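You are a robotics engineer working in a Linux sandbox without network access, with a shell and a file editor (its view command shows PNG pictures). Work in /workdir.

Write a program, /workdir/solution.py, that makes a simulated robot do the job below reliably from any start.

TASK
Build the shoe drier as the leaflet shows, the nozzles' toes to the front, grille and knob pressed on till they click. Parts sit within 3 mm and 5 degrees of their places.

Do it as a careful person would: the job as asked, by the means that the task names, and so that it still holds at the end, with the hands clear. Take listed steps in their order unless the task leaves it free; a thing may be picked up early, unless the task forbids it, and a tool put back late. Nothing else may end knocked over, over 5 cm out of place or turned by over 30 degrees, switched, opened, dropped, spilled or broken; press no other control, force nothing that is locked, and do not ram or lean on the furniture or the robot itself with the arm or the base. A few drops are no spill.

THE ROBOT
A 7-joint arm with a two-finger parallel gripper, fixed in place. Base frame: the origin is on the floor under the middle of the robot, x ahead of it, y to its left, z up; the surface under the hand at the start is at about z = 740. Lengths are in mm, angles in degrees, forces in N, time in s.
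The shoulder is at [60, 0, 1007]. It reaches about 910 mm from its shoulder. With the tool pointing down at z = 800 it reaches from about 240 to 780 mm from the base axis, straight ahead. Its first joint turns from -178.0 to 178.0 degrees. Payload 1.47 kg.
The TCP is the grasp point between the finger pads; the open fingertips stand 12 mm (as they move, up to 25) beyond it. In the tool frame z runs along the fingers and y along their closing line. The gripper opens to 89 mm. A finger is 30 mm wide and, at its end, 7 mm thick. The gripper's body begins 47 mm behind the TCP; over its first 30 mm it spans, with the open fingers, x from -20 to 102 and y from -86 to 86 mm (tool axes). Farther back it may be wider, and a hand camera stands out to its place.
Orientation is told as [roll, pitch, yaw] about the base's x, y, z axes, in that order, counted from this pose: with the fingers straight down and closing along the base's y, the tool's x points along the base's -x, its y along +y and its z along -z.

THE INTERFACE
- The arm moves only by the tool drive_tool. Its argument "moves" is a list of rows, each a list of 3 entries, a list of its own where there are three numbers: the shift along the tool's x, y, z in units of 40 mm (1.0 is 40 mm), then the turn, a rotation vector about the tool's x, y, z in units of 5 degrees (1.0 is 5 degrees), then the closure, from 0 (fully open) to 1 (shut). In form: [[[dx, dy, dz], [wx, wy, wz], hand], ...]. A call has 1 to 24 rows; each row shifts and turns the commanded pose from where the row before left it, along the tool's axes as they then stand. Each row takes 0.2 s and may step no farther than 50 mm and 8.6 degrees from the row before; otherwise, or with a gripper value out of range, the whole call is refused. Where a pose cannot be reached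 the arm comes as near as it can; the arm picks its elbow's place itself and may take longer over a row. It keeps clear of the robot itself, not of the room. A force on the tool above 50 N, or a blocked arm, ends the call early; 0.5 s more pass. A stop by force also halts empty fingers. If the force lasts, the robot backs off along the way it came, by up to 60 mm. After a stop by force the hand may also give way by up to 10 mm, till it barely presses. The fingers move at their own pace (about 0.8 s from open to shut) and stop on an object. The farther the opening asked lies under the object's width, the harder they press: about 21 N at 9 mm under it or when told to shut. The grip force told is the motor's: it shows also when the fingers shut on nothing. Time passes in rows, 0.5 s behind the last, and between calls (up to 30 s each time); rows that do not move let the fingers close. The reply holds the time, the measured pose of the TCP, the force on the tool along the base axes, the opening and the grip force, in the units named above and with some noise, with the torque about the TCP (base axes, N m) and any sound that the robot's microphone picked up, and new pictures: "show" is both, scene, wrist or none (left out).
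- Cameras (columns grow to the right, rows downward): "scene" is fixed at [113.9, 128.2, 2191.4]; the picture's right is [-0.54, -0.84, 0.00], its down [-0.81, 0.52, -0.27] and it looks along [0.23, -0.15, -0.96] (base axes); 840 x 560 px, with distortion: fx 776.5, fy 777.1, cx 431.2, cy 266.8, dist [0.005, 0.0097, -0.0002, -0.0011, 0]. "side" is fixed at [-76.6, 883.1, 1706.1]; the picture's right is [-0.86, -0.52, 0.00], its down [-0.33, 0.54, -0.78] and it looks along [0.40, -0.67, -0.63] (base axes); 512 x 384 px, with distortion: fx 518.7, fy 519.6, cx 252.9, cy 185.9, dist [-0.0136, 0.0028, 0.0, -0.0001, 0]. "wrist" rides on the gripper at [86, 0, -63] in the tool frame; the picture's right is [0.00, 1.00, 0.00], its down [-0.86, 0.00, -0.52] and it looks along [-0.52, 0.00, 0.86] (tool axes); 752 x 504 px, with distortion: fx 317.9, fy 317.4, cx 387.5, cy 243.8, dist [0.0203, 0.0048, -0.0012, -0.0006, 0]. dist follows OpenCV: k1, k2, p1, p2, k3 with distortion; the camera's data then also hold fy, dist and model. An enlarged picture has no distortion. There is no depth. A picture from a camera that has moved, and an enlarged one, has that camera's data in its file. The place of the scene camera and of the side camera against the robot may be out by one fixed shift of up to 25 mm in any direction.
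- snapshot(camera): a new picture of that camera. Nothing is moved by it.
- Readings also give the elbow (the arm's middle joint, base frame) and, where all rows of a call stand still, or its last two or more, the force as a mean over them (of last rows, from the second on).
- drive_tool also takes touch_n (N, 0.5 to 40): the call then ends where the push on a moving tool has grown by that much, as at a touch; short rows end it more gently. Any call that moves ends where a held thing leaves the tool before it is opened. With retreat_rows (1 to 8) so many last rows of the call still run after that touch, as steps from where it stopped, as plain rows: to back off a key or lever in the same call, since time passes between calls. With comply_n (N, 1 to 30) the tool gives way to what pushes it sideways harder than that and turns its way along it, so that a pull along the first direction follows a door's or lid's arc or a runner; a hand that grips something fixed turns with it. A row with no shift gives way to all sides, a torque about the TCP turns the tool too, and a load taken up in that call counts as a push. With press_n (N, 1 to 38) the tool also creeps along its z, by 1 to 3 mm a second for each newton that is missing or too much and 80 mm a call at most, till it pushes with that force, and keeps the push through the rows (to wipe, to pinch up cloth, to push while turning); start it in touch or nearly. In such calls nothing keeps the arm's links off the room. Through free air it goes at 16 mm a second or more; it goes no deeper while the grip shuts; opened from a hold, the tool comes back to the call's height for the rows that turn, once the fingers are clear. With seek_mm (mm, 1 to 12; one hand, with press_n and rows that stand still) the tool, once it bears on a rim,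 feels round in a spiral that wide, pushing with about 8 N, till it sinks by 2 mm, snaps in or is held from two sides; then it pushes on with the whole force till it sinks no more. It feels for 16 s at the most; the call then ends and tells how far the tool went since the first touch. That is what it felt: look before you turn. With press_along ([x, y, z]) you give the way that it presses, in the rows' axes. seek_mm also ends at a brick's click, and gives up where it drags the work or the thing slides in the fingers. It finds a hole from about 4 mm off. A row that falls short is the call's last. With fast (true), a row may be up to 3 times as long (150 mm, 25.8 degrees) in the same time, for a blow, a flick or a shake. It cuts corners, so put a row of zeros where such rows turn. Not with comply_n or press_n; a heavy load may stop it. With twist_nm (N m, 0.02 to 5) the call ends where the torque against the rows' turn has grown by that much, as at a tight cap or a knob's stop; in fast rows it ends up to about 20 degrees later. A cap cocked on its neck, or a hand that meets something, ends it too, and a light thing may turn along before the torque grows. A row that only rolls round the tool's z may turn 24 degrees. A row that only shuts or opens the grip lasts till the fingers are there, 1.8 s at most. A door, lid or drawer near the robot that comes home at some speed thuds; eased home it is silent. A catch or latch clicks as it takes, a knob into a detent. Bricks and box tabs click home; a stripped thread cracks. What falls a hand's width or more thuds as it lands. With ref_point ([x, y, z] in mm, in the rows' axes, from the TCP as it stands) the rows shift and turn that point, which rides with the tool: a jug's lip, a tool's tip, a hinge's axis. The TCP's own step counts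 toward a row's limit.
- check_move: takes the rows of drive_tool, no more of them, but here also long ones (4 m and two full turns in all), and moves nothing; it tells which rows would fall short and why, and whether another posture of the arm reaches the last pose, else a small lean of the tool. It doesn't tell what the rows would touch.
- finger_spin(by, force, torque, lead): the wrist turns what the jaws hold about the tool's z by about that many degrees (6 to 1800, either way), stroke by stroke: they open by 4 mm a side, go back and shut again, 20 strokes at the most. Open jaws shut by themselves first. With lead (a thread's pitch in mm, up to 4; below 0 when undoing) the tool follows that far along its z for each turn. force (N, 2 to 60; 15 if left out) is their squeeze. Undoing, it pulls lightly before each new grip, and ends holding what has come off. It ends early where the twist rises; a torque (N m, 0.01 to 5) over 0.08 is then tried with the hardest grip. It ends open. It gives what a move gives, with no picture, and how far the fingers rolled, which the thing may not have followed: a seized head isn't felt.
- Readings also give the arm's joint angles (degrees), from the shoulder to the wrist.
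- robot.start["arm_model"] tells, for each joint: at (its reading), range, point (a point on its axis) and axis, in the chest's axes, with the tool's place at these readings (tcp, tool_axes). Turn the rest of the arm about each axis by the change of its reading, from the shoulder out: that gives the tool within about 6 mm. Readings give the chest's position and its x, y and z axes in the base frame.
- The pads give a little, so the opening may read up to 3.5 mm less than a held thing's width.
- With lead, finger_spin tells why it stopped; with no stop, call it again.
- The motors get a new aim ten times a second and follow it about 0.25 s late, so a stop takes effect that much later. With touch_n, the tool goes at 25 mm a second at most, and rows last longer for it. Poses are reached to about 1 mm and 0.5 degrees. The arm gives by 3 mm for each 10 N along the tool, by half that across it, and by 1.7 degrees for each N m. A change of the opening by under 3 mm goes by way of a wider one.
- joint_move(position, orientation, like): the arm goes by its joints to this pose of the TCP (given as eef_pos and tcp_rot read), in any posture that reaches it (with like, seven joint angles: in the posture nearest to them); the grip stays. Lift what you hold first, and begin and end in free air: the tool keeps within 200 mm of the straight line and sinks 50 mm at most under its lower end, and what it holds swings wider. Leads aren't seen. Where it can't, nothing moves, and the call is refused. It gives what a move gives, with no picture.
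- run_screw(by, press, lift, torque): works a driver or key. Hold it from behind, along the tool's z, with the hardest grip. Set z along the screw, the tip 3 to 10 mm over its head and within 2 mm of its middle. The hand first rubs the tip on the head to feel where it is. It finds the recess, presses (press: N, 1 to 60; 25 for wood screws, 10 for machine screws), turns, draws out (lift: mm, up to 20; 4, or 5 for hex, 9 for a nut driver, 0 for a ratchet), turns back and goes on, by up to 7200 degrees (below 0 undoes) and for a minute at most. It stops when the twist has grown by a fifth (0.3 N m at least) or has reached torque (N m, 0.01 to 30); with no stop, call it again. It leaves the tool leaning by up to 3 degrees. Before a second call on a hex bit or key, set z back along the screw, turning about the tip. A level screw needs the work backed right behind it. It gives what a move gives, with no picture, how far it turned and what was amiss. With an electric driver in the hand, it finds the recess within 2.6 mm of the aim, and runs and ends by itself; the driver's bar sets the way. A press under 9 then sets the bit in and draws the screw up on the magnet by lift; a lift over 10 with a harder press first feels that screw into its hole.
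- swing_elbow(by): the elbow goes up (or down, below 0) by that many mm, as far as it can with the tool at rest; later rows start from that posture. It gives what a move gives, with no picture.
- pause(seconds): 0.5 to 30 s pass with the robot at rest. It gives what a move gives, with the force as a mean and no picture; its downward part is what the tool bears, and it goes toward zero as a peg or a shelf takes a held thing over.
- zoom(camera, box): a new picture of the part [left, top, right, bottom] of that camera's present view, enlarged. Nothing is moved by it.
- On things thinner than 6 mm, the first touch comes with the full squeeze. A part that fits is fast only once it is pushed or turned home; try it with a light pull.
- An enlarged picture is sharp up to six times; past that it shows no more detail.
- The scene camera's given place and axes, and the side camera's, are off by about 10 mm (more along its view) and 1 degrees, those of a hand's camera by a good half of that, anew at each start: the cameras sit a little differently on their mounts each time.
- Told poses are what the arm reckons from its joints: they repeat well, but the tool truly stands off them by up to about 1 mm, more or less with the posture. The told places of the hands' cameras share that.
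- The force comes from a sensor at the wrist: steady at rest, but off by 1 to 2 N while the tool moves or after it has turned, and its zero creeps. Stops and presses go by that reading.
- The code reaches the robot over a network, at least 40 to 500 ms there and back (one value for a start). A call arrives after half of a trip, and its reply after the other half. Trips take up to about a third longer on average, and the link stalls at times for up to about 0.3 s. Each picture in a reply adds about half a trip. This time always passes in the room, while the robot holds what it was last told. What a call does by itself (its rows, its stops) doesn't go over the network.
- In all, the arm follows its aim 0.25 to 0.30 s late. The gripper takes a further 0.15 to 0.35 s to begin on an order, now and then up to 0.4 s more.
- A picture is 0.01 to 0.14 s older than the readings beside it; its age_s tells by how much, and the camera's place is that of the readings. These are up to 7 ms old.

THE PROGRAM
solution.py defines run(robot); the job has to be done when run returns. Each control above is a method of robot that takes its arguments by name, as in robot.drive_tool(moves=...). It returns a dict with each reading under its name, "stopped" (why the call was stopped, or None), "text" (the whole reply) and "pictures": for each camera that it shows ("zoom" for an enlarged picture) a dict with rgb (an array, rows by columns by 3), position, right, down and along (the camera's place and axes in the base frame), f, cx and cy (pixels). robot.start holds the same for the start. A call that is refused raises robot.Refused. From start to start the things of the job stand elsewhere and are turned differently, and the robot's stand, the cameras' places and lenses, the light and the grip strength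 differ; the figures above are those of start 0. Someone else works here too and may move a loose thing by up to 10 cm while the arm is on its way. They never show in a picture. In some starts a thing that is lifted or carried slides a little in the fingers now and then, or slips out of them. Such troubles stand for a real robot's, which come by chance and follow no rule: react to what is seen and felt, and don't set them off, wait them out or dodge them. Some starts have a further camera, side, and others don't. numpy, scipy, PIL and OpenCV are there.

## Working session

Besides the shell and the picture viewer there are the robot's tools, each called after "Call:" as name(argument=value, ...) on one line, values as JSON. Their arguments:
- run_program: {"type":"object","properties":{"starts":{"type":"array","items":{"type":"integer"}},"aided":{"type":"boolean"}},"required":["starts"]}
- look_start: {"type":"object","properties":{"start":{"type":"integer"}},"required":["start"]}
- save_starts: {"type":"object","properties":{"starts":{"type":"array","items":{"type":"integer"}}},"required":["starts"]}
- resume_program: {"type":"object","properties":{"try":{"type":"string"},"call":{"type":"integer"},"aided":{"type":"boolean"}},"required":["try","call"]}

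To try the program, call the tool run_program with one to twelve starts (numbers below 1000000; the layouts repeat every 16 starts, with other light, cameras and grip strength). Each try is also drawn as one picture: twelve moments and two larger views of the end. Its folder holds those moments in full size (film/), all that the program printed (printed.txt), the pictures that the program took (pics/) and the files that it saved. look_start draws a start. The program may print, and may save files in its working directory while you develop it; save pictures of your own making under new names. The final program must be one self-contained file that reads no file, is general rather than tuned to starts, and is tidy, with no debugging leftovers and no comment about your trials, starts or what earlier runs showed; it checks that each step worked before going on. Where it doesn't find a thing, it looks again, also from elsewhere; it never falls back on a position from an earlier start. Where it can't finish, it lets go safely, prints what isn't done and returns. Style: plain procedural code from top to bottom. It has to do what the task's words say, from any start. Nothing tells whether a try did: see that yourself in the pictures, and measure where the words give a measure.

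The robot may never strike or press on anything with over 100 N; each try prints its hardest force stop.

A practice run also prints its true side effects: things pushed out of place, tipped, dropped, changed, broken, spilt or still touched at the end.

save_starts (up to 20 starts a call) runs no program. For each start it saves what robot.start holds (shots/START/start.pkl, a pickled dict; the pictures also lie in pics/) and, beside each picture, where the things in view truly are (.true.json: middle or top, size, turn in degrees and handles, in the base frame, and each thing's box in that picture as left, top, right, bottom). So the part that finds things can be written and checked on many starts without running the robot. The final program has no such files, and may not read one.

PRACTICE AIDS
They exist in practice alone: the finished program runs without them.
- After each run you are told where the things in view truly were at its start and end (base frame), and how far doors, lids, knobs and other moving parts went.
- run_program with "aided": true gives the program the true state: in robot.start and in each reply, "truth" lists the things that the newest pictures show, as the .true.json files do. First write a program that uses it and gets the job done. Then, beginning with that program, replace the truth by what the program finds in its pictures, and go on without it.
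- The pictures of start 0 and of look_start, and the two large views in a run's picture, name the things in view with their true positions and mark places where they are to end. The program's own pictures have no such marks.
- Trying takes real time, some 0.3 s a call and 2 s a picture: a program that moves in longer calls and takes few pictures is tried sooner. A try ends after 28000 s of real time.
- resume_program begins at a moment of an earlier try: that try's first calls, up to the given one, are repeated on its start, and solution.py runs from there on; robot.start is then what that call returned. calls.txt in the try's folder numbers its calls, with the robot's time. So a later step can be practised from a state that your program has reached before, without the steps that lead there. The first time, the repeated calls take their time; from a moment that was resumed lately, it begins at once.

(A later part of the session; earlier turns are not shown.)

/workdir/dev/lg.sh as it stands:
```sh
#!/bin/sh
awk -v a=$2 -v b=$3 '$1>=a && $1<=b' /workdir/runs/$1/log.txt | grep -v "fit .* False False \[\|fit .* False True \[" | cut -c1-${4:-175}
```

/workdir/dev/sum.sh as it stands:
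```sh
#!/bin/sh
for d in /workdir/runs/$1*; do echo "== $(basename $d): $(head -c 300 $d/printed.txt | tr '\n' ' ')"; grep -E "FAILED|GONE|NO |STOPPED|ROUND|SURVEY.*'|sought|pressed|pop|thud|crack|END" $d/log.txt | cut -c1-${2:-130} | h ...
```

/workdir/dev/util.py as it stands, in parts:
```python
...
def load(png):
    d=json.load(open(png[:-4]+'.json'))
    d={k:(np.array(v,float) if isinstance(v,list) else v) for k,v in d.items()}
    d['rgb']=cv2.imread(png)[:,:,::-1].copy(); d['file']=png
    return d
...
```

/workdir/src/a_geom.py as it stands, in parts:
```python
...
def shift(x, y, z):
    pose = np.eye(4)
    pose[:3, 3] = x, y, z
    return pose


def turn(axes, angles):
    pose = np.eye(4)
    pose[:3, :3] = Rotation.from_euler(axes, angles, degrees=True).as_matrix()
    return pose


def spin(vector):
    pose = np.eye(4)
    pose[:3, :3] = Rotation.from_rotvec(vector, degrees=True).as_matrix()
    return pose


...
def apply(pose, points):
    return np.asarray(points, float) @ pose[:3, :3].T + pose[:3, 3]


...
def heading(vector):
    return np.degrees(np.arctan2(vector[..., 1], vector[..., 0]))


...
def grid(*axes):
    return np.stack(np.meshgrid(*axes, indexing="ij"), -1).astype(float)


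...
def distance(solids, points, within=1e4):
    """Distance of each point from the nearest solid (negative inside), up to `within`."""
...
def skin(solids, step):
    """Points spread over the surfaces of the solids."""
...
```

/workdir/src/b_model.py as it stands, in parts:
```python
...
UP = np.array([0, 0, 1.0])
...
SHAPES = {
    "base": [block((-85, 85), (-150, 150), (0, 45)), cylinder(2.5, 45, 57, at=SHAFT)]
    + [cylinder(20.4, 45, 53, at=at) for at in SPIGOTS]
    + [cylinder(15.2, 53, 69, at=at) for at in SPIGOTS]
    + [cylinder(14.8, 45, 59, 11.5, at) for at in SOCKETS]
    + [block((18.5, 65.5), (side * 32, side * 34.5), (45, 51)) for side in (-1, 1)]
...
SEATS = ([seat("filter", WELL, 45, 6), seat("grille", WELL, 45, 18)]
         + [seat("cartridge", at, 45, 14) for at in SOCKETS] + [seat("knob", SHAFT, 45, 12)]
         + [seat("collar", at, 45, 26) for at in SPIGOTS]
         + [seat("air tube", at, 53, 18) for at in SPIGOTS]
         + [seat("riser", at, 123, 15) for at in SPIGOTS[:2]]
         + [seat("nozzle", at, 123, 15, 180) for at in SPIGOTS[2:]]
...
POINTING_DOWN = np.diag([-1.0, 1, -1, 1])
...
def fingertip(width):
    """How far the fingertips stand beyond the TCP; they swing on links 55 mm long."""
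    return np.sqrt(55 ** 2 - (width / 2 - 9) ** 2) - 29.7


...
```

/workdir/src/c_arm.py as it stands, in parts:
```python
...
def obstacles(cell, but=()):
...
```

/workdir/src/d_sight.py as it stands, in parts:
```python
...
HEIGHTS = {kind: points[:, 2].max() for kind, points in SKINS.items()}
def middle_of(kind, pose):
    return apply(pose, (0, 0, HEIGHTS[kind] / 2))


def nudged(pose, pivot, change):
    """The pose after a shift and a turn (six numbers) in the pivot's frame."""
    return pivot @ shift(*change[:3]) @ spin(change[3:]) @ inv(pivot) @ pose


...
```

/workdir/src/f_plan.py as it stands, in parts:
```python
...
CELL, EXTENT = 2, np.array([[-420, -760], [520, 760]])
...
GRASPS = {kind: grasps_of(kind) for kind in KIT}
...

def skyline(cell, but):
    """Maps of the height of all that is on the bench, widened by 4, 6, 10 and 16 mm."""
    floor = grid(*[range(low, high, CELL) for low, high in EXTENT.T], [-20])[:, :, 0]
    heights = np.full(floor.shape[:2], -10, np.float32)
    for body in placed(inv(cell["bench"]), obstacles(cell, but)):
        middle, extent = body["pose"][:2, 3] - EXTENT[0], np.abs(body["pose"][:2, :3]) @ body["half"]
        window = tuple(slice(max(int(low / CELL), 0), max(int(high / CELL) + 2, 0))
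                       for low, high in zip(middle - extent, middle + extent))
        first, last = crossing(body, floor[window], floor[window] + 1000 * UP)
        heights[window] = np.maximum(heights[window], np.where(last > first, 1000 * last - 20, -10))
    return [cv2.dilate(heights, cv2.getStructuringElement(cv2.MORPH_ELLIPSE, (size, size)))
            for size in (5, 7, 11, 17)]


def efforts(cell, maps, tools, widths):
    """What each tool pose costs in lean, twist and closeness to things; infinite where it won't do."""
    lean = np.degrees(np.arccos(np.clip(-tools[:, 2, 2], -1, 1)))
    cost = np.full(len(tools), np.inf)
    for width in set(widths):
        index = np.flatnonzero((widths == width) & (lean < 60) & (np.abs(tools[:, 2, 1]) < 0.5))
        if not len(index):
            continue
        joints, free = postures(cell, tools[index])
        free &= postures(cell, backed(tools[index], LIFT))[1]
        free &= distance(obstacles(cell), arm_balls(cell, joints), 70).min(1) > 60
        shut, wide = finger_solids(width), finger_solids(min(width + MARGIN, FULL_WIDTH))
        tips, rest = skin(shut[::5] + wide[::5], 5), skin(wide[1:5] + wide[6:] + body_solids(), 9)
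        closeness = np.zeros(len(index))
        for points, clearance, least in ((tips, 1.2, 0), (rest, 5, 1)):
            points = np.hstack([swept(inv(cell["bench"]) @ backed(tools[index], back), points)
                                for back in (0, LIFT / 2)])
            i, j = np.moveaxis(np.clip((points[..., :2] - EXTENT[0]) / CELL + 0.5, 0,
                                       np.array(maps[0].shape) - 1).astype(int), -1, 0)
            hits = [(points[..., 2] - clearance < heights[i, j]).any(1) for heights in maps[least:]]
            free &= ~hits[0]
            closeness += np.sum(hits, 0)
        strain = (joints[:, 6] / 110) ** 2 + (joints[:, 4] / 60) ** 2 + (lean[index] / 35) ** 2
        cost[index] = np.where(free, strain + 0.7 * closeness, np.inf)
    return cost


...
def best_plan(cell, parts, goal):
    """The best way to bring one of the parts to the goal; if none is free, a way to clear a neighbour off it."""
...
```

```bash
cd /workdir; sh dev/sum.sh 019 170 14 | head -150
```

```text
== 019_start49: The shoe drier is built. 
546  884.4 END cpu 82.36
== 019_start51: The shoe drier is built. 
203  310.8 SOUND [heard: thud]
204  311.7 STOPPED the held thing left the tool; the commanded pose is now the measured one
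204  311.7 FAILED
219  329.8 ROUND 3 {}
573  882.8 END cpu 88.86
== 019_start52: The shoe drier is built. 
276  388.6 FAILED
289  401.8 GONE collar [ 59.05 610.23 740.12] 0.00 s042.jpg
289  401.8 ROUND 3 {}
569  787.0 END cpu 104.01
== 019_start54: The shoe drier is built. 
253  390.7 FAILED
266  405.2 GONE collar [518.94 354.98 749.92] 0.00 s039.jpg
266  405.2 ROUND 3 {}
579  891.5 END cpu 99.25
== 019_start55: The shoe drier is built. 
419  752.9 FAILED
432  769.0 GONE riser [ 806.47 -286.41  758.94] 0.03 s072.jpg
432  769.0 ROUND 3 {}
445  793.8 STOPPED stopped in row 6: the held thing left the tool; the commanded pose is now the measured one
447  797.4 FAILED
460  814.3 ROUND 3 {}
594 1048.1 END cpu 93.72
== 019_start56: The shoe drier is built. 
540  782.3 END cpu 87.89
== 019_start58: The shoe drier is built. 
428  614.0 STOPPED refused it found no way there; nothing moved
547  783.6 END cpu 90.56
== 019_start59: The shoe drier is built. 
545  795.4 END cpu 97.73
== 019_start62: The shoe drier is built. 
 76  141.6 FAILED
 89  161.5 ROUND 3 {}
 89  161.5 NO PLAN 0
102  180.2 ROUND 3 {}
577 1061.8 END cpu 109.63
== 019_start63: Not done, still to be fitted: nozzle 
492  741.6 SOUND [heard: thud]
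493  742.4 STOPPED stopped in row 1: the held thing left the tool; the commanded pose is now the measured one
493  742.4 FAILED
508  760.6 ROUND 3 {}
532  816.2 NO PLAN 18
545  830.7 ROUND 3 {}
545  830.7 NO PLAN 18
558  872.7 ROUND 3 {}
558  872.7 NO PLAN 18
571  914.9 ROUND 3 {}
584  958.0 NO PLAN 18
597  974.5 ROUND 3 {}
597  974.5 NO PLAN 18
610 1016.0 ROUND 3 {}
== 019_start64: The shoe drier is built. 
307  467.6 STOPPED refused it found no way there; nothing moved
546  817.1 END cpu 92.87
== 019_start66: The shoe drier is built. 
 67   79.5 SURVEY 10 {'nozzle': 1}
145  241.5 NO TOOL
145  241.5 FAILED
168  270.1 ROUND 3 {}
381  599.2 STOPPED refused it found no way there; nothing moved
670 1052.4 END cpu 263.11
```

View /workdir/runs/019_start63/film.png

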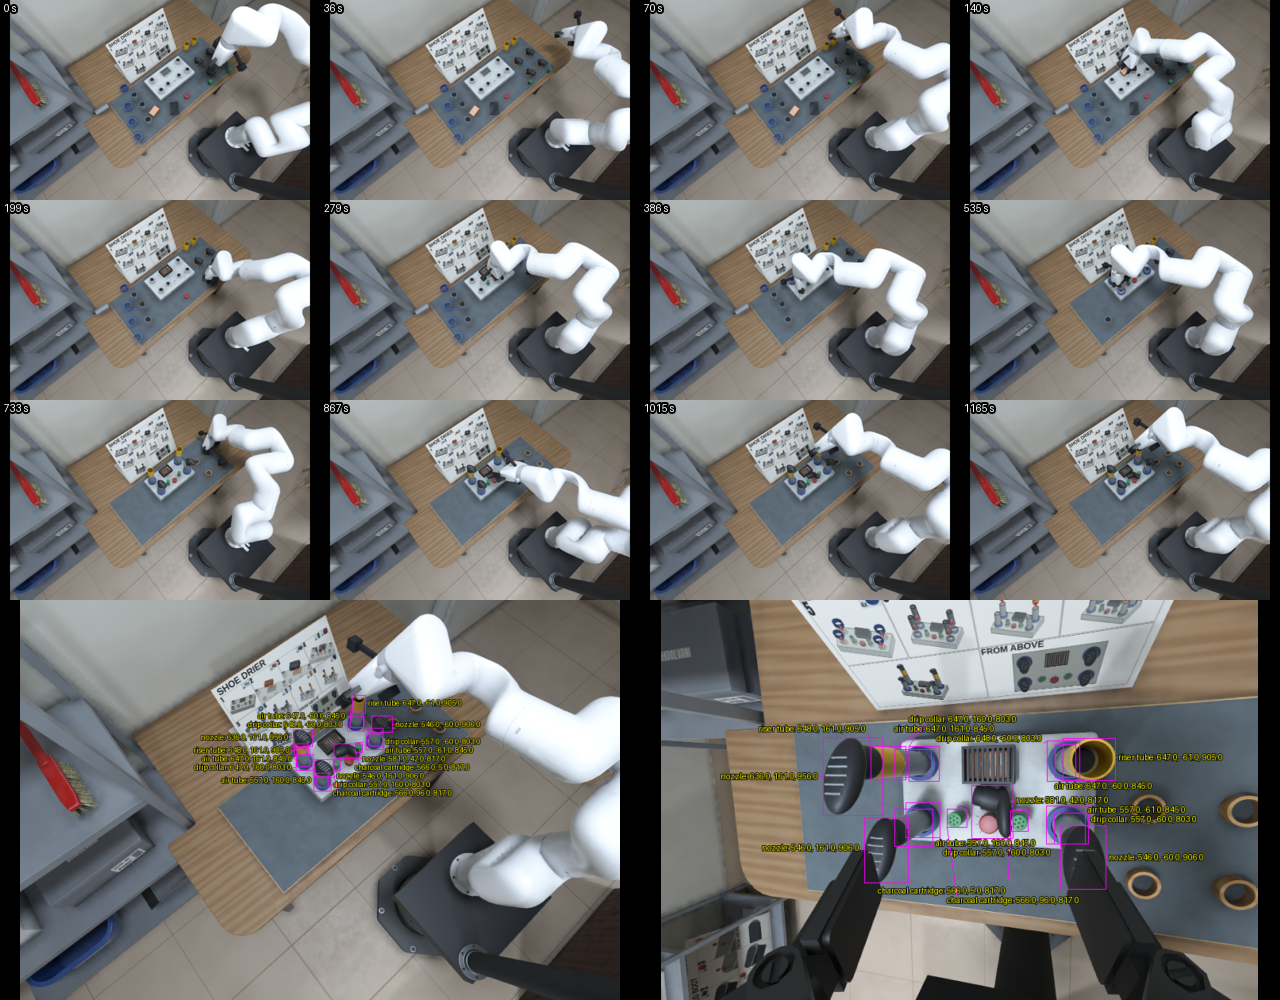

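```bash
cd /workdir; sh dev/lg.sh 019_start63 480 560 200 | head -60; cat dev/t22.py; ls runs/019_start63 | grep -v pkl | tail -12; ls runs/019_start63/pics | tail -8
```

```text
484  728.7 see nozzle 0.95 [ 0.24  0.05 -0.  ] 0.00 s086.jpg
488  735.5 closed 35.30 36 [-0.21  0.14  0.49] [-0.4  -0.2  -0.14] [-0.40 0.00 0.30] 25.10
490  737.4 grip nozzle [0.94 0.91 0.91] [0.08 0.28 0.27] [ 0.57  0.13 -0.24] s087.jpg
492  741.6 SOUND [heard: thud]
493  742.4 STOPPED stopped in row 1: the held thing left the tool; the commanded pose is now the measured one
493  742.4 FAILED
508  760.6 in seat nozzle 0.06
508  760.6 fit nozzle standing 0.30 True [591.44  38.8  812.72] [-0.37  0.15  0.92]
508  760.6 fit nozzle standing 0.26 True [594.17  50.89 815.12] [ 0.18 -0.09  0.98]
508  760.6 fit nozzle standing 0.20 True [570.8   20.53 828.53] [-0. -0.  1.]
508  760.6 fit nozzle lying 0.67 False [591.19  39.04 813.24] [ 0.37 -0.93 -0.01]
508  760.6 fit nozzle lying 0.30 True [591.44  38.8  812.72] [-0.37  0.15  0.92]
508  760.6 fit nozzle lying 0.26 True [594.17  50.89 815.12] [ 0.18 -0.09  0.98]
508  760.6 fit nozzle lying 0.20 True [570.8   20.53 828.53] [-0. -0.  1.]
508  760.6 ROUND 3 {}
508  760.6 PLAN 17 nozzle [ 461.16 -284.83  749.92] 0.13 0.00 False
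516  790.6 see nozzle 0.94 [ 0.08 -0.4  -0.  ] 0.00 s088.jpg
520  797.4 closed 35.60 36 [ 0.3  -0.06 -0.72] [0.1  0.3  0.18] [0.10 -0.10 0.00] 25.60
522  799.3 grip nozzle [0.96 0.94 0.91] [0.22 0.34 0.3 ] [0.11 0.7  0.12] s089.jpg
526  806.0 grip nozzle [0.86 0.89 0.90] [ 1.2   0.07 -0.22] [-0.2   2.48 -0.22] s090.jpg
527  806.0 seat riser 0.87 134 [-0.37  0.21 -0.54] [-0.03 -0.04  0.  ] s091.jpg
529  812.6 lowered [-0.08  0.25 -0.11] [-1.30 -0.50 3.90] False
532  816.2 see nozzle 0.96 [ 0.59  0.24 -0.  ] 0.00 s092.jpg
532  816.2 LEFT 17 0.63 0.56
532  816.2 NO PLAN 18
545  830.7 in seat nozzle 0.06
545  830.7 fit nozzle lying 0.61 False [591.52  38.33 812.17] [ 0.41 -0.91 -0.02]
545  830.7 fit nozzle lying 0.29 True [582.05  57.31 812.83] [ 0.18  0.98 -0.04]
545  830.7 ROUND 3 {}
545  830.7 NO PLAN 18
558  872.7 in seat nozzle 0.06
558  872.7 fit nozzle standing 0.32 False [595.33  51.21 828.53] [-0.  0.  1.]
558  872.7 fit nozzle lying 0.61 False [591.59  38.34 812.05] [ 0.41 -0.91 -0.02]
558  872.7 fit nozzle lying 0.32 True [595.33  51.21 828.53] [-0.  0.  1.]
558  872.7 fit nozzle lying 0.28 True [582.27  57.28 812.83] [ 0.18  0.98 -0.04]
558  872.7 ROUND 3 {}
558  872.7 NO PLAN 18
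import off
from off import *
off.trace=lambda *a: None
run=sys.argv[1]; n=zooms(run,int(sys.argv[2]),1e9)[0]
cell=pickle.load(open(f'/workdir/runs/{run}/c{n:03d}.pkl','rb')); cell['failed']=[]; cell['held']=None
t0=time.time(); out=[]
for i in empty_seats(cell):
    st=SEATS[i]
    for it in range(6):
        goal=cell['base']@st['pose']; P=[p for p in cell['parts'] if p['kind']==st['kind'] and p['place'] is None]
        best=best_plan(cell,P,goal)
        if best is None: out.append('FAIL'+st['kind']); print([apply(inv(cell['base']),p['pose'][:3,3]) for p in P], [(inv(cell['base'])@p['pose']).round(2) for p in P]); P[0].update(pose=goal,place=i); break
        k=best['part']['kind']; g=GRASPS[k]['poses'][best['grasp']]
        out.append(f"{k[:3]}:{best['cost']:.1f}"+(f"/p{angle_between(g[:3,2],-UP):.0f}w{GRASPS[k]['widths'][best['grasp']]:.0f}" if g[2,2]>-.999 else ''))
        if best['station'] is None: best['part'].update(pose=goal,place=i); break
        best['part'].update(pose=best['station']); out[-1]='>'+out[-1]+str(apply(inv(cell['base']),best['station'][:3,3]).round())+str(best['station'][2,:3].round(1))
print(round(time.time()-t0),' '.join(out))
s085.jpg
s086.jpg
s087.jpg
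s088.jpg
s089.jpg
s090.jpg
s091.jpg
s092.jpg
s093.jpg
s094.jpg
s095.jpg
solution.py
691_zoom.json
691_zoom.png
696_zoom.json
696_zoom.png
700_zoom.json
700_zoom.png
704_zoom.json
704_zoom.png
```

```bash
cd /workdir/dev; cat off.py; cat t26.py; cat mo.py; python mo.py 3 0.8 019_63:93,94,95
```

```text
from util import *
import time, os
for f in sorted(glob.glob('/workdir/src/[a-x]_*.py')): exec(compile(open(f).read(),f,'exec'))
SURVEYS={int(d.split('start')[1])%16:d for d in sorted(glob.glob('/workdir/runs/00[67]_start*'))}
def survey_data(s):
    d=SURVEYS[s]; cell=pickle.load(open(d+'/cell.pkl','rb'))
    views=[as_view(cell,load(f),89) for f in sorted(glob.glob(d+'/pics/*_zoom.png'))[-10:]]
    return cell,views
NAMES={'drip collar':'collar','air tube':'air tube','riser tube':'riser','nozzle':'nozzle','charcoal cartridge':'cartridge'}
def draw(view, items, scale=1, others=()):
    im=np.clip(view['image'][:,:,::-1],0,255).astype(np.uint8)
    im=cv2.resize(im,None,fx=scale,fy=scale,interpolation=cv2.INTER_CUBIC)
    for kind,pose in items:
        _,px,n=visible_edges(kind,pose,view,list(view['fingers'])+list(others))
        g=edge_gaps(view,px,n)
        for p,gg in zip(px,g): cv2.circle(im,tuple(np.round(((p+.5)*scale-.5)*16).astype(int).tolist()),12,(0,255,0) if gg<1.5 else (0,0,255),-1,cv2.LINE_AA,4)
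    return im
def state(run,n):
    run=run if run.startswith('/') else '/workdir/runs/'+run
    C=sorted(glob.glob(run+'/c[0-9]*.pkl')); Z=sorted(glob.glob(run+'/pics/*_zoom.png'),key=lambda f:int(os.path.basename(f).split('_')[0]))
    i=C.index(f'{run}/c{n:03d}.pkl'); cell=pickle.load(open(C[i],'rb'))
    return cell, as_view(cell,load(Z[i]),cell['reply']['width'])
def logged(run,word):
    return [(int(l.split()[0]),l) for l in open('/workdir/runs/'+run+'/log.txt') if word in l]
def zooms(run,a,b):
    return [n for n in sorted(int(os.path.basename(f)[1:-4]) for f in glob.glob('/workdir/runs/'+run+'/c[0-9]*.pkl')) if a<=n<=b]
def state(run,n):
    Z=sorted(glob.glob('/workdir/runs/'+run+'/pics/*_zoom.png'),key=lambda f:int(os.path.basename(f).split('_')[0]))
    cell=pickle.load(open(f'/workdir/runs/{run}/c{n:03d}.pkl','rb'))
    return cell, as_view(cell,load(Z[zooms(run,0,1e9).index(n)]),cell['reply']['width'])
def trace(*a): print(*[round(x,2) if isinstance(x,float) else x for x in a])
def shot(*a): return ''
# random dropped poses at the stage where the part is due
import off
from off import *
off.trace=lambda *a: None
rng=np.random.default_rng(int(sys.argv[1])); N=int(sys.argv[2]); kinds=sys.argv[3:] or list(KIT)
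for it in range(N):
    s=rng.integers(16); cell=pickle.load(open(f'cell{s}.pkl','rb')); cell['failed']=[]; cell['held']=None
    kind=kinds[rng.integers(len(kinds))]; place=rng.choice([i for i,st in enumerate(SEATS) if st['kind']==kind])
    for i in range(place):
        P=[p for p in cell['parts'] if p['kind']==SEATS[i]['kind'] and p['place'] is None]; min(P,key=lambda p:p['pose'][2,2]).update(pose=cell['base']@SEATS[i]['pose'],place=i)
    P=[p for p in cell['parts'] if p['kind']==kind and p['place'] is None]; part=P[rng.integers(len(P))]
    goal=cell['base']@SEATS[place]['pose']; a=apply(inv(cell['bench']),part['pose'][:3,3])[:2]; b=SEATS[place]['pose'][:2,3]
    A=attitudes(kind,'lying',5)
    while True:
        spot=a+rng.uniform(0,1)**2*(b-a)+rng.normal(size=2)*35
        pose=shift(*on_ground(cell,spot[None])[0])@A[rng.integers(len(A))]
        if spot[0]>-235 and distance(obstacles(cell,[part]),apply(pose,skin(SHAPES[kind],3)),5).min()>-0.9: break
    part['pose']=pose; t0=time.time(); out=[]
    pickle.dump((cell,part,goal),open(f'/tmp/drop_{sys.argv[1]}_{it}.pkl','wb'))
    for k in range(7):
        w=best_plan(cell,[part],goal)
        if w is None: out.append('FAIL'); break
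        out.append(('' if w['part'] is part else 'other:')+f"{w['cost']:.0f}w{GRASPS[w['part']['kind']]['widths'][w['grasp']]:.0f}")
        if w['station'] is None: break
        w['part']['pose']=w['station']
    print(it,'L',s,kind,place,apply(inv(cell['bench']),middle_of(kind,pose)).round(),pose[2,:3].round(1),round(time.time()-t0),' '.join(out),flush=True)
from util import *
ims=[]
for a in sys.argv[3:]:
    r,ns=a.split(':'); b,s=r.split('_')
    for n in ns.split(','):
        im=cv2.imread(f'/workdir/runs/{b}_start{s}/s{int(n):03d}.jpg'); cv2.putText(im,f'{s}:{n}',(5,25),0,.8,(0,255,255),2); ims.append(im)
mont(ims,'/workdir/dev/o1.png',int(sys.argv[1]),float(sys.argv[2]))
```

View /workdir/dev/o1.png

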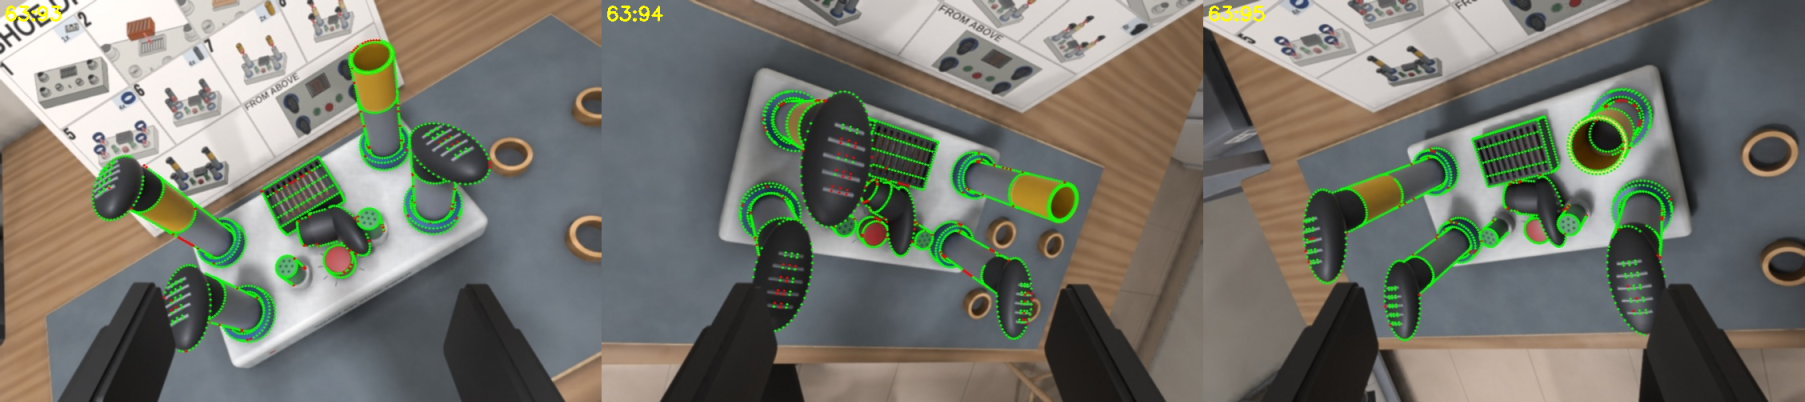

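```bash
cd /workdir/dev; cat > t30.py <<'E'
# make settled drop poses (frictionless settle), save them
import off
from off import *
off.trace=lambda *a: None
seed=int(sys.argv[1]); rng=np.random.default_rng(seed); N=int(sys.argv[2])
os.makedirs('drops',exist_ok=True)
for it in range(N):
    s=rng.integers(16); cell=pickle.load(open(f'cell{s}.pkl','rb')); cell['failed']=[]; cell['held']=None
    place=rng.integers(len(SEATS)); kind=SEATS[place]['kind']
    for i in range(place):
        P=[p for p in cell['parts'] if p['kind']==SEATS[i]['kind'] and p['place'] is None]; min(P,key=lambda p:p['pose'][2,2]).update(pose=cell['base']@SEATS[i]['pose'],place=i)
    P=[p for p in cell['parts'] if p['kind']==kind and p['place'] is None]; part=P[rng.integers(len(P))]
    goal=cell['base']@SEATS[place]['pose']; a=apply(inv(cell['bench']),part['pose'][:3,3])[:2]; b=SEATS[place]['pose'][:2,3]
    pts=skin(SHAPES[kind],4); com=np.array([6,0,35.]) if kind=='nozzle' else np.array([0,0,HEIGHTS[kind]/2])
    while True:
        spot=a+rng.uniform(0,1)*(b-a)+rng.normal(size=2)*30
        if spot[0]>-225 and abs(spot[1])<560: break
    pose=cell['bench']@shift(*spot,260)@spin(rng.normal(size=3)*70)@shift(*-com)
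    O=[o for o in obstacles(cell,[part]) if distance([o],apply(cell['bench'],[[*spot,z] for z in range(0,260,20)])).min()<130]
    gap=lambda p: distance(O,apply(p,pts),3).min()
    while gap(shift(0,0,-3)@pose)>0: pose=shift(0,0,-3)@pose
    g=np.append(rng.normal(size=2)*0.06,1); c0=apply(pose,com)
    for k in range(2500):
        sc=10**rng.uniform(-.8,.4); c=apply(pose,com)
        if norm((c-c0)[:2])>45: g=UP
        p=nudged(pose,shift(*c),rng.normal(size=6)*sc*(1,1,.5,4,4,4))
        if (apply(p,com)-c)@g<0.01 and gap(p)>-0.2: pose=p
    part['pose']=pose
    if apply(pose,com)[2]<cell['bench'][2,3]-10: continue
    t0=time.time(); w=best_plan(cell,[part],goal)
    pickle.dump((cell,part,goal,w is not None),open(f'drops/{seed}_{it}.pkl','wb'))
    print(it,'L',s,kind,place,apply(inv(cell['bench']),middle_of(kind,pose)).round(),pose[2,:3].round(1),round(time.time()-t0),'FAIL' if w is None else ('' if w['part'] is part else 'other:')+f"{w['cost']:.0f}w{GRASPS[w['part']['kind']]['widths'][w['grasp']]:.0f}",flush=True)
E
export OMP_NUM_THREADS=1; (timeout 560 python t30.py 1 150 > d1.txt 2>&1 &) ; timeout 560 python t30.py 2 150 > d2.txt 2>&1; wc -l d1.txt d2.txt; grep -h "FAIL\|other" d1.txt d2.txt
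```

```text
  108 d1.txt
  150 d2.txt
  258 total
2 L 8 air tube 9 [106. 190.  18.] [-1.  -0.2  0. ] 4 other:0w36
3 L 15 collar 8 [-11. -39.  72.] [-0.6  0.8  0. ] 3 FAIL
5 L 9 collar 6 [ -3. 102.  72.] [-0.5  0.8  0. ] 3 FAIL
9 L 8 nozzle 15 [-131. -108.   18.] [0. 1. 0.] 1 FAIL
11 L 12 nozzle 15 [ -7. -95.  72.] [-0.8  0.5  0.4] 1 FAIL
13 L 14 knob 4 [-122.  -27.   15.] [-1. -0. -0.] 3 FAIL
16 L 13 collar 5 [ 52. 183.   8.] [-0. -0. -1.] 4 other:0w36
24 L 9 collar 6 [  3. -81.  53.] [-0. -0. -1.] 3 FAIL
28 L 3 nozzle 15 [-133.   27.   18.] [ 0. -1.  0.] 1 FAIL
30 L 8 nozzle 18 [ 115. -135.   33.] [ 0. -0.  1.] 0 FAIL
31 L 7 riser 14 [   7. -174.   18.] [-0.5  0.8 -0. ] 2 FAIL
35 L 8 nozzle 16 [ -37. -233.   34.] [-0.9  0.4  0.3] 39 FAIL
43 L 9 nozzle 15 [ -83. -152.   63.] [-0.5 -0.8 -0.2] 39 FAIL
45 L 15 nozzle 17 [ 15. 201.  18.] [ 0. -1.  0.] 40 FAIL
53 L 15 cartridge 2 [-104. -112.   10.] [ 0.9 -0.5  0. ] 3 FAIL
55 L 7 collar 8 [ -4. -75.  53.] [0. 0. 1.] 4 FAIL
61 L 3 riser 13 [ -66. -168.   18.] [-0.8 -0.6  0. ] 6 other:5w36
65 L 10 nozzle 18 [ 58. -61.  67.] [ 0.5  0.3 -0.8] 0 FAIL
66 L 6 nozzle 16 [-104. -109.   26.] [-0.7 -0.6  0.4] 1 FAIL
67 L 10 nozzle 17 [-105. -198.   18.] [0. 1. 0.] 44 FAIL
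70 L 5 grille 1 [-133.   88.   12.] [-0. -0.  1.] 1 FAIL
75 L 12 air tube 10 [132.  70.   8.] [-0.8  0.5  0. ] 3 FAIL
79 L 10 air tube 11 [139. 269.   8.] [-0.6  0.8 -0. ] 3 FAIL
81 L 10 nozzle 15 [-14. -17.  63.] [ 0. -1.  0.] 1 FAIL
89 L 8 air tube 11 [-16.  80.  73.] [-0.   1.   0.2] 3 FAIL
90 L 2 nozzle 16 [ -34. -274.   18.] [ 0. -1.  0.] 1 FAIL
91 L 15 nozzle 17 [-21. -74.  66.] [ 0.5 -0.1 -0.9] 1 FAIL
97 L 11 riser 14 [  1. -96.  63.] [-0.2  1.   0. ] 3 FAIL
99 L 3 nozzle 15 [-38.  13.  80.] [-0.6  0.8 -0. ] 41 FAIL
100 L 8 nozzle 16 [ -30. -179.   18.] [ 0. -1.  0.] 2 FAIL
105 L 14 collar 8 [ -9. -80.  53.] [0. 0. 1.] 4 FAIL
107 L 2 collar 5 [ 41. 180.  27.] [-1.   0.2  0. ] 5 other:1w36
5 L 4 cartridge 2 [-12.  36.  55.] [-0.6 -0.8 -0. ] 3 FAIL
11 L 8 cartridge 3 [-110. -247.   10.] [ 0.1 -1.   0. ] 2 FAIL
12 L 10 collar 6 [ 4. 65. 53.] [ 0. -0. -1.] 3 FAIL
21 L 0 nozzle 15 [ -2. -80.  63.] [ 0. -1.  0.] 1 FAIL
28 L 4 air tube 12 [134.  97.   8.] [ 0.9  0.4 -0. ] 3 FAIL
42 L 5 nozzle 15 [   2. -135.   63.] [0. 1. 0.] 1 FAIL
44 L 7 nozzle 18 [-125. -234.   34.] [-0.7 -0.7  0.1] 9 FAIL
47 L 14 riser 13 [ 144. -129.    8.] [ 0.6 -0.8  0. ] 3 FAIL
48 L 8 air tube 11 [ 2. 85. 63.] [ 0.2  1.  -0. ] 3 FAIL
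60 L 9 nozzle 15 [ 0. 92. 63.] [0. 1. 0.] 1 FAIL
62 L 9 nozzle 16 [ -17. -184.   35.] [-0.8 -0.3  0.6] 1 FAIL
66 L 1 air tube 11 [123. 433.   8.] [-1.  -0.2 -0. ] 3 FAIL
67 L 3 riser 13 [  27. -200.   18.] [ 0. -1. -0.] 6 other:6w36
69 L 2 air tube 10 [133.  28.   8.] [1.  0.2 0. ] 3 FAIL
71 L 11 nozzle 18 [ -11. -188.   18.] [0. 1. 0.] 1 FAIL
77 L 8 riser 13 [ -28. -277.   18.] [ 0.8  0.6 -0. ] 6 other:7w36
80 L 11 cartridge 3 [-117.  -36.   11.] [-0.7  0.7 -0. ] 3 FAIL
81 L 15 air tube 9 [-40. 216.  18.] [ 0.6 -0.8  0. ] 4 other:6w36
84 L 7 cartridge 2 [ -0. 110.  55.] [ 0.9  0.4 -0. ] 3 FAIL
88 L 3 nozzle 17 [27. 61. 75.] [-0.  -0.8  0.6] 1 FAIL
90 L 6 nozzle 17 [ 17. -58.  66.] [ 0.5 -0.1 -0.9] 1 FAIL
96 L 2 air tube 10 [135. -33.   8.] [ 0.9 -0.4 -0. ] 3 FAIL
98 L 10 air tube 11 [-115.   66.   18.] [ 0.8 -0.6  0. ] 3 FAIL
103 L 4 riser 13 [-7. 84. 67.] [-0.  -1.   0.2] 3 FAIL
108 L 12 air tube 12 [ 7. 69. 68.] [-0.5 -0.9 -0.1] 3 FAIL
109 L 12 cartridge 2 [-123.  -64.   10.] [-0.6 -0.8  0. ] 3 FAIL
110 L 7 nozzle 15 [-112. -141.   22.] [-0.4 -0.9  0.2] 1 FAIL
117 L 0 air tube 11 [ -5. 193.  18.] [-0.1  1.  -0. ] 4 other:0w36
119 L 10 cartridge 2 [-68.  71.  55.] [0.4 0.9 0. ] 3 FAIL
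120 L 5 air tube 10 [-7. 17. 63.] [0. 1. 0.] 3 FAIL
129 L 5 collar 7 [-12. 180.  27.] [ 0.3  0.9 -0. ] 5 other:0w36
130 L 13 cartridge 3 [ -69. -171.   11.] [-0.8  0.6 -0. ] 6 other:4w36
139 L 13 nozzle 18 [  10. -238.   24.] [-0.6  0.7  0.3] 10 FAIL
140 L 3 nozzle 17 [ -0. -89.  63.] [ 0. -1.  0.] 1 FAIL
141 L 13 nozzle 18 [  -2. -122.   65.] [-0.2  1.   0.1] 1 FAIL
142 L 8 nozzle 16 [  10. -191.   18.] [0. 1. 0.] 1 FAIL
143 L 2 nozzle 15 [ -8. -70.  63.] [ 0.2 -1.  -0. ] 1 FAIL
146 L 10 nozzle 15 [  23. -172.   21.] [ 0.5  0.4 -0.8] 8 other:5w75
147 L 8 cartridge 3 [-121. -255.   10.] [-0.2  1.  -0. ] 6 other:4w36
```

```bash
cd /workdir/dev; cat > t31.py <<'E'
import off
from off import *
off.trace=lambda *a: None
MG=int(sys.argv[1]); SIZES={'t':(3,5,7,11),'n':(5,7,11,17)}[sys.argv[2]]; ROLLS=eval(sys.argv[3])
def sky(cell,but):
    src=open('/workdir/src/f_plan.py').read(); a=src.index('def skyline'); b=src.index('def efforts')
    d=dict(vars(off)); exec(src[a:b].replace('(5, 7, 11, 17)',str(SIZES)),d); return d['skyline'](cell,but)
def under(cell,heights,points):
    points=apply(inv(cell['bench']),points)
    i,j=np.moveaxis(np.clip((points[...,:2]-EXTENT[0])/CELL+.5,0,np.array(heights.shape)-1).astype(int),-1,0)
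    return points[...,2]-heights[i,j]
def pinches(cell,maps,kind,pose):
    points,found=apply(pose,skin(SHAPES[kind],1.2)),[]
    facing=heading(pose[:3,0] if abs(pose[2,2])>.9 else pose[:3,2])
    xz=grid(*[range(-64,64,2)]*2)
    for yaw,roll,pitch in itertools.product(range(0,360,10),ROLLS,(0,-20,20,-40,40)):
        frame=shift(*middle_of(kind,pose))@turn('z',facing+yaw)@POINTING_DOWN@turn('XY',(roll,pitch))
        q=apply(inv(frame),points); sides=np.full((2,64,64),-99,np.float32)
        for side,sign in zip(sides,(1,-1)): np.maximum.at(side,tuple(np.int32(q[:,::2].T/2+32.5)),np.float32(sign*q[:,1]))
        left,right,both=[np.maximum.accumulate(cv2.dilate(s,np.ones((15,1))),1) for s in (*sides,sides.sum(0))]
        steep=np.maximum(*[cv2.morphologyEx(s,cv2.MORPH_GRADIENT,np.ones((3,3))) for s in (left,right)])
        flaw=steep+(left+right-both)+np.abs(xz[...,0])/30+np.abs(xz[...,1]-10)/30
        ok=(both>8)&(both<86)&(steep<2)&(left+right-both<1)&(xz[...,1]<q[:,2].min()+45)
        if not ok.any(): continue
        w=(left+right)[ok]; c=np.stack([xz[...,0],(left-right)/2,xz[...,1]],-1)[ok]; f=flaw[ok]
        P=np.array([c+np.stack([np.full(len(w),x),s*(np.minimum(w+m,89)/2+y),np.full(len(w),-z)],1) for x in(-15,0,15) for s in(-1,1) for m,y,z in((0,0,0),(MG,7,0),(MG,12,17),(MG,19,38),(MG,34,50))])
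        free=under(cell,maps[0],apply(frame,P)).min(0)>1.2
        for i in np.flatnonzero(free)[np.argsort(f[free])][[0,-1] if free.any() else []]:
            found.append((frame@shift(*c[i]-fingertip(w[i])*UP),round(w[i]),f[i]))
    return found
off.MARGIN=MG
files=sorted(glob.glob('drops/*.pkl')); n=k=0
def cases():
    cell=pickle.load(open('/workdir/runs/019_start63/c532.pkl','rb')); cell['held']=None
    part=[p for p in cell['parts'] if p['place'] is None and p['pose'][2,2]<.5][0]; yield '63',cell,part
    for f in files:
        cell,part,goal,ok=pickle.load(open(f,'rb'))
        if not ok: yield f,cell,part
for f,cell,part in cases():
    t0=time.time(); maps=sky(cell,[part]); found=pinches(cell,maps,part['kind'],part['pose']); t1=time.time(); r='FAIL'
    if found:
        T,W,F=map(np.array,zip(*found)); cost=efforts(cell,maps,T,W)+F
        if np.isfinite(cost).any(): i=cost.argmin(); r=f'{cost[i]:.1f} flaw {F[i]:.1f} w{W[i]} of {np.isfinite(cost).sum()}'; k+=1
    n+=1; print(f,part['kind'],apply(inv(cell['bench']),middle_of(part['kind'],part['pose'])).round(),len(found),round(t1-t0,1),round(time.time()-t1,1),r,flush=True)
print(k,n)
E
export OMP_NUM_THREADS=1; (timeout 560 python t31.py 12 n "(0,)" > d1.txt 2>&1 &) ; timeout 560 python t31.py 6 t "(0,-12,12,-25,25)" > d2.txt 2>&1; tail -1 d1.txt; cat d2.txt
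```

```text
52 60
63 nozzle [-11. -11.  63.] 408 1.8 0.9 3.4 flaw 3.4 w57 of 28
drops/1_100.pkl nozzle [ -30. -179.   18.] 732 1.7 1.1 1.9 flaw 1.8 w26 of 162
drops/1_105.pkl collar [ -9. -80.  53.] 200 1.1 0.2 3.2 flaw 1.1 w54 of 31
drops/1_11.pkl nozzle [ -7. -95.  72.] 196 1.6 0.5 FAIL
drops/1_13.pkl knob [-122.  -27.   15.] 880 0.8 0.6 1.9 flaw 1.5 w30 of 290
drops/1_24.pkl collar [  3. -81.  53.] 260 1.2 0.2 2.3 flaw 1.3 w54 of 44
drops/1_28.pkl nozzle [-133.   27.   18.] 828 1.8 1.1 1.9 flaw 0.7 w48 of 195
drops/1_3.pkl collar [-11. -39.  72.] 840 0.8 0.5 0.3 flaw 0.0 w54 of 413
drops/1_30.pkl nozzle [ 115. -135.   33.] 632 1.5 0.6 3.4 flaw 1.3 w39 of 45
drops/1_31.pkl riser [   7. -174.   18.] 120 1.1 0.3 3.2 flaw 0.8 w72 of 12
drops/1_35.pkl nozzle [ -37. -233.   34.] 996 1.7 1.3 0.6 flaw 0.4 w36 of 423
drops/1_43.pkl nozzle [ -83. -152.   63.] 812 1.8 1.4 3.1 flaw 2.2 w38 of 262
drops/1_45.pkl nozzle [ 15. 201.  18.] 912 1.7 1.2 0.9 flaw 0.7 w36 of 281
drops/1_5.pkl collar [ -3. 102.  72.] 788 0.8 0.5 0.5 flaw 0.4 w54 of 467
drops/1_53.pkl cartridge [-104. -112.   10.] 236 0.7 0.2 1.2 flaw 1.2 w42 of 36
drops/1_55.pkl collar [ -4. -75.  53.] 212 1.0 0.2 2.7 flaw 0.6 w54 of 26
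drops/1_65.pkl nozzle [ 58. -61.  67.] 962 1.6 0.9 2.2 flaw 1.3 w31 of 157
drops/1_66.pkl nozzle [-104. -109.   26.] 348 1.5 0.8 4.0 flaw 2.2 w27 of 66
drops/1_67.pkl nozzle [-105. -198.   18.] 1076 1.5 1.3 1.1 flaw 1.1 w36 of 280
drops/1_70.pkl grille [-133.   88.   12.] 400 1.0 0.4 2.0 flaw 2.0 w76 of 122
drops/1_75.pkl air tube [132.  70.   8.] 20 0.9 0.0 FAIL
drops/1_79.pkl air tube [139. 269.   8.] 444 0.9 0.3 0.6 flaw 0.1 w36 of 137
drops/1_81.pkl nozzle [-14. -17.  63.] 376 1.4 0.7 3.2 flaw 3.0 w55 of 43
drops/1_89.pkl air tube [-16.  80.  73.] 452 0.9 0.4 3.2 flaw 1.6 w36 of 77
drops/1_9.pkl nozzle [-131. -108.   18.] 944 1.5 0.9 1.3 flaw 0.9 w57 of 271
drops/1_90.pkl nozzle [ -34. -274.   18.] 1052 1.5 1.4 0.8 flaw 0.2 w48 of 481
drops/1_91.pkl nozzle [-21. -74.  66.] 364 1.4 0.3 3.7 flaw 3.5 w29 of 24
drops/1_97.pkl riser [  1. -96.  63.] 428 1.0 0.4 2.1 flaw 1.9 w67 of 41
drops/1_99.pkl nozzle [-38.  13.  80.] 1010 1.4 1.2 1.9 flaw 1.7 w47 of 236
drops/2_103.pkl riser [-7. 84. 67.] 236 1.0 0.2 6.5 flaw 3.7 w35 of 6
drops/2_108.pkl air tube [ 7. 69. 68.] 192 0.9 0.2 5.3 flaw 3.8 w37 of 9
drops/2_109.pkl cartridge [-123.  -64.   10.] 588 0.7 0.4 1.1 flaw 1.1 w42 of 120
drops/2_11.pkl cartridge [-110. -247.   10.] 384 0.7 0.3 3.3 flaw 2.7 w23 of 57
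drops/2_110.pkl nozzle [-112. -141.   22.] 660 1.4 1.1 2.0 flaw 0.5 w47 of 156
drops/2_119.pkl cartridge [-68.  71.  55.] 588 0.7 0.4 1.3 flaw 1.2 w42 of 156
drops/2_12.pkl collar [ 4. 65. 53.] 232 0.9 0.2 3.5 flaw 1.4 w54 of 42
drops/2_120.pkl air tube [-7. 17. 63.] 248 0.9 0.2 2.6 flaw 1.5 w85 of 23
drops/2_139.pkl nozzle [  10. -238.   24.] 1080 1.4 1.3 1.5 flaw 0.8 w47 of 528
drops/2_140.pkl nozzle [ -0. -89.  63.] 316 1.5 0.8 6.2 flaw 4.7 w13 of 21
drops/2_141.pkl nozzle [  -2. -122.   65.] 432 1.5 0.8 6.2 flaw 4.6 w19 of 16
drops/2_142.pkl nozzle [  10. -191.   18.] 648 1.5 1.0 1.5 flaw 0.9 w36 of 181
drops/2_143.pkl nozzle [ -8. -70.  63.] 450 1.6 0.9 5.0 flaw 2.6 w85 of 44
drops/2_21.pkl nozzle [ -2. -80.  63.] 290 1.6 0.6 6.8 flaw 3.1 w27 of 4
drops/2_28.pkl air tube [134.  97.   8.] 140 0.9 0.2 3.2 flaw 0.3 w36 of 31
drops/2_42.pkl nozzle [   2. -135.   63.] 522 1.6 1.0 4.0 flaw 3.3 w75 of 45
drops/2_44.pkl nozzle [-125. -234.   34.] 1184 1.5 1.3 0.6 flaw 0.6 w36 of 545
drops/2_47.pkl riser [ 144. -129.    8.] 284 0.9 0.4 4.4 flaw 2.6 w68 of 27
drops/2_48.pkl air tube [ 2. 85. 63.] 244 0.9 0.2 0.6 flaw 0.6 w85 of 20
drops/2_5.pkl cartridge [-12.  36.  55.] 676 0.7 0.4 1.2 flaw 1.2 w42 of 232
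drops/2_60.pkl nozzle [ 0. 92. 63.] 376 1.5 0.8 6.2 flaw 4.7 w13 of 31
drops/2_62.pkl nozzle [ -17. -184.   35.] 764 1.6 1.0 2.0 flaw 1.8 w37 of 225
drops/2_66.pkl air tube [123. 433.   8.] 452 0.9 0.3 0.4 flaw 0.0 w85 of 78
drops/2_69.pkl air tube [133.  28.   8.] 88 0.9 0.2 7.7 flaw 3.4 w38 of 1
drops/2_71.pkl nozzle [ -11. -188.   18.] 806 1.6 1.2 1.2 flaw 1.2 w36 of 207
drops/2_80.pkl cartridge [-117.  -36.   11.] 528 0.7 0.3 0.1 flaw 0.1 w42 of 84
drops/2_84.pkl cartridge [ -0. 110.  55.] 384 0.7 0.3 1.5 flaw 0.1 w21 of 43
drops/2_88.pkl nozzle [27. 61. 75.] 654 1.4 1.0 2.8 flaw 0.7 w47 of 77
drops/2_90.pkl nozzle [ 17. -58.  66.] 972 1.5 0.6 2.1 flaw 1.8 w37 of 250
drops/2_96.pkl air tube [135. -33.   8.] 64 0.9 0.1 FAIL
drops/2_98.pkl air tube [-115.   66.   18.] 176 1.0 0.2 4.9 flaw 2.4 w36 of 24
57 60
```

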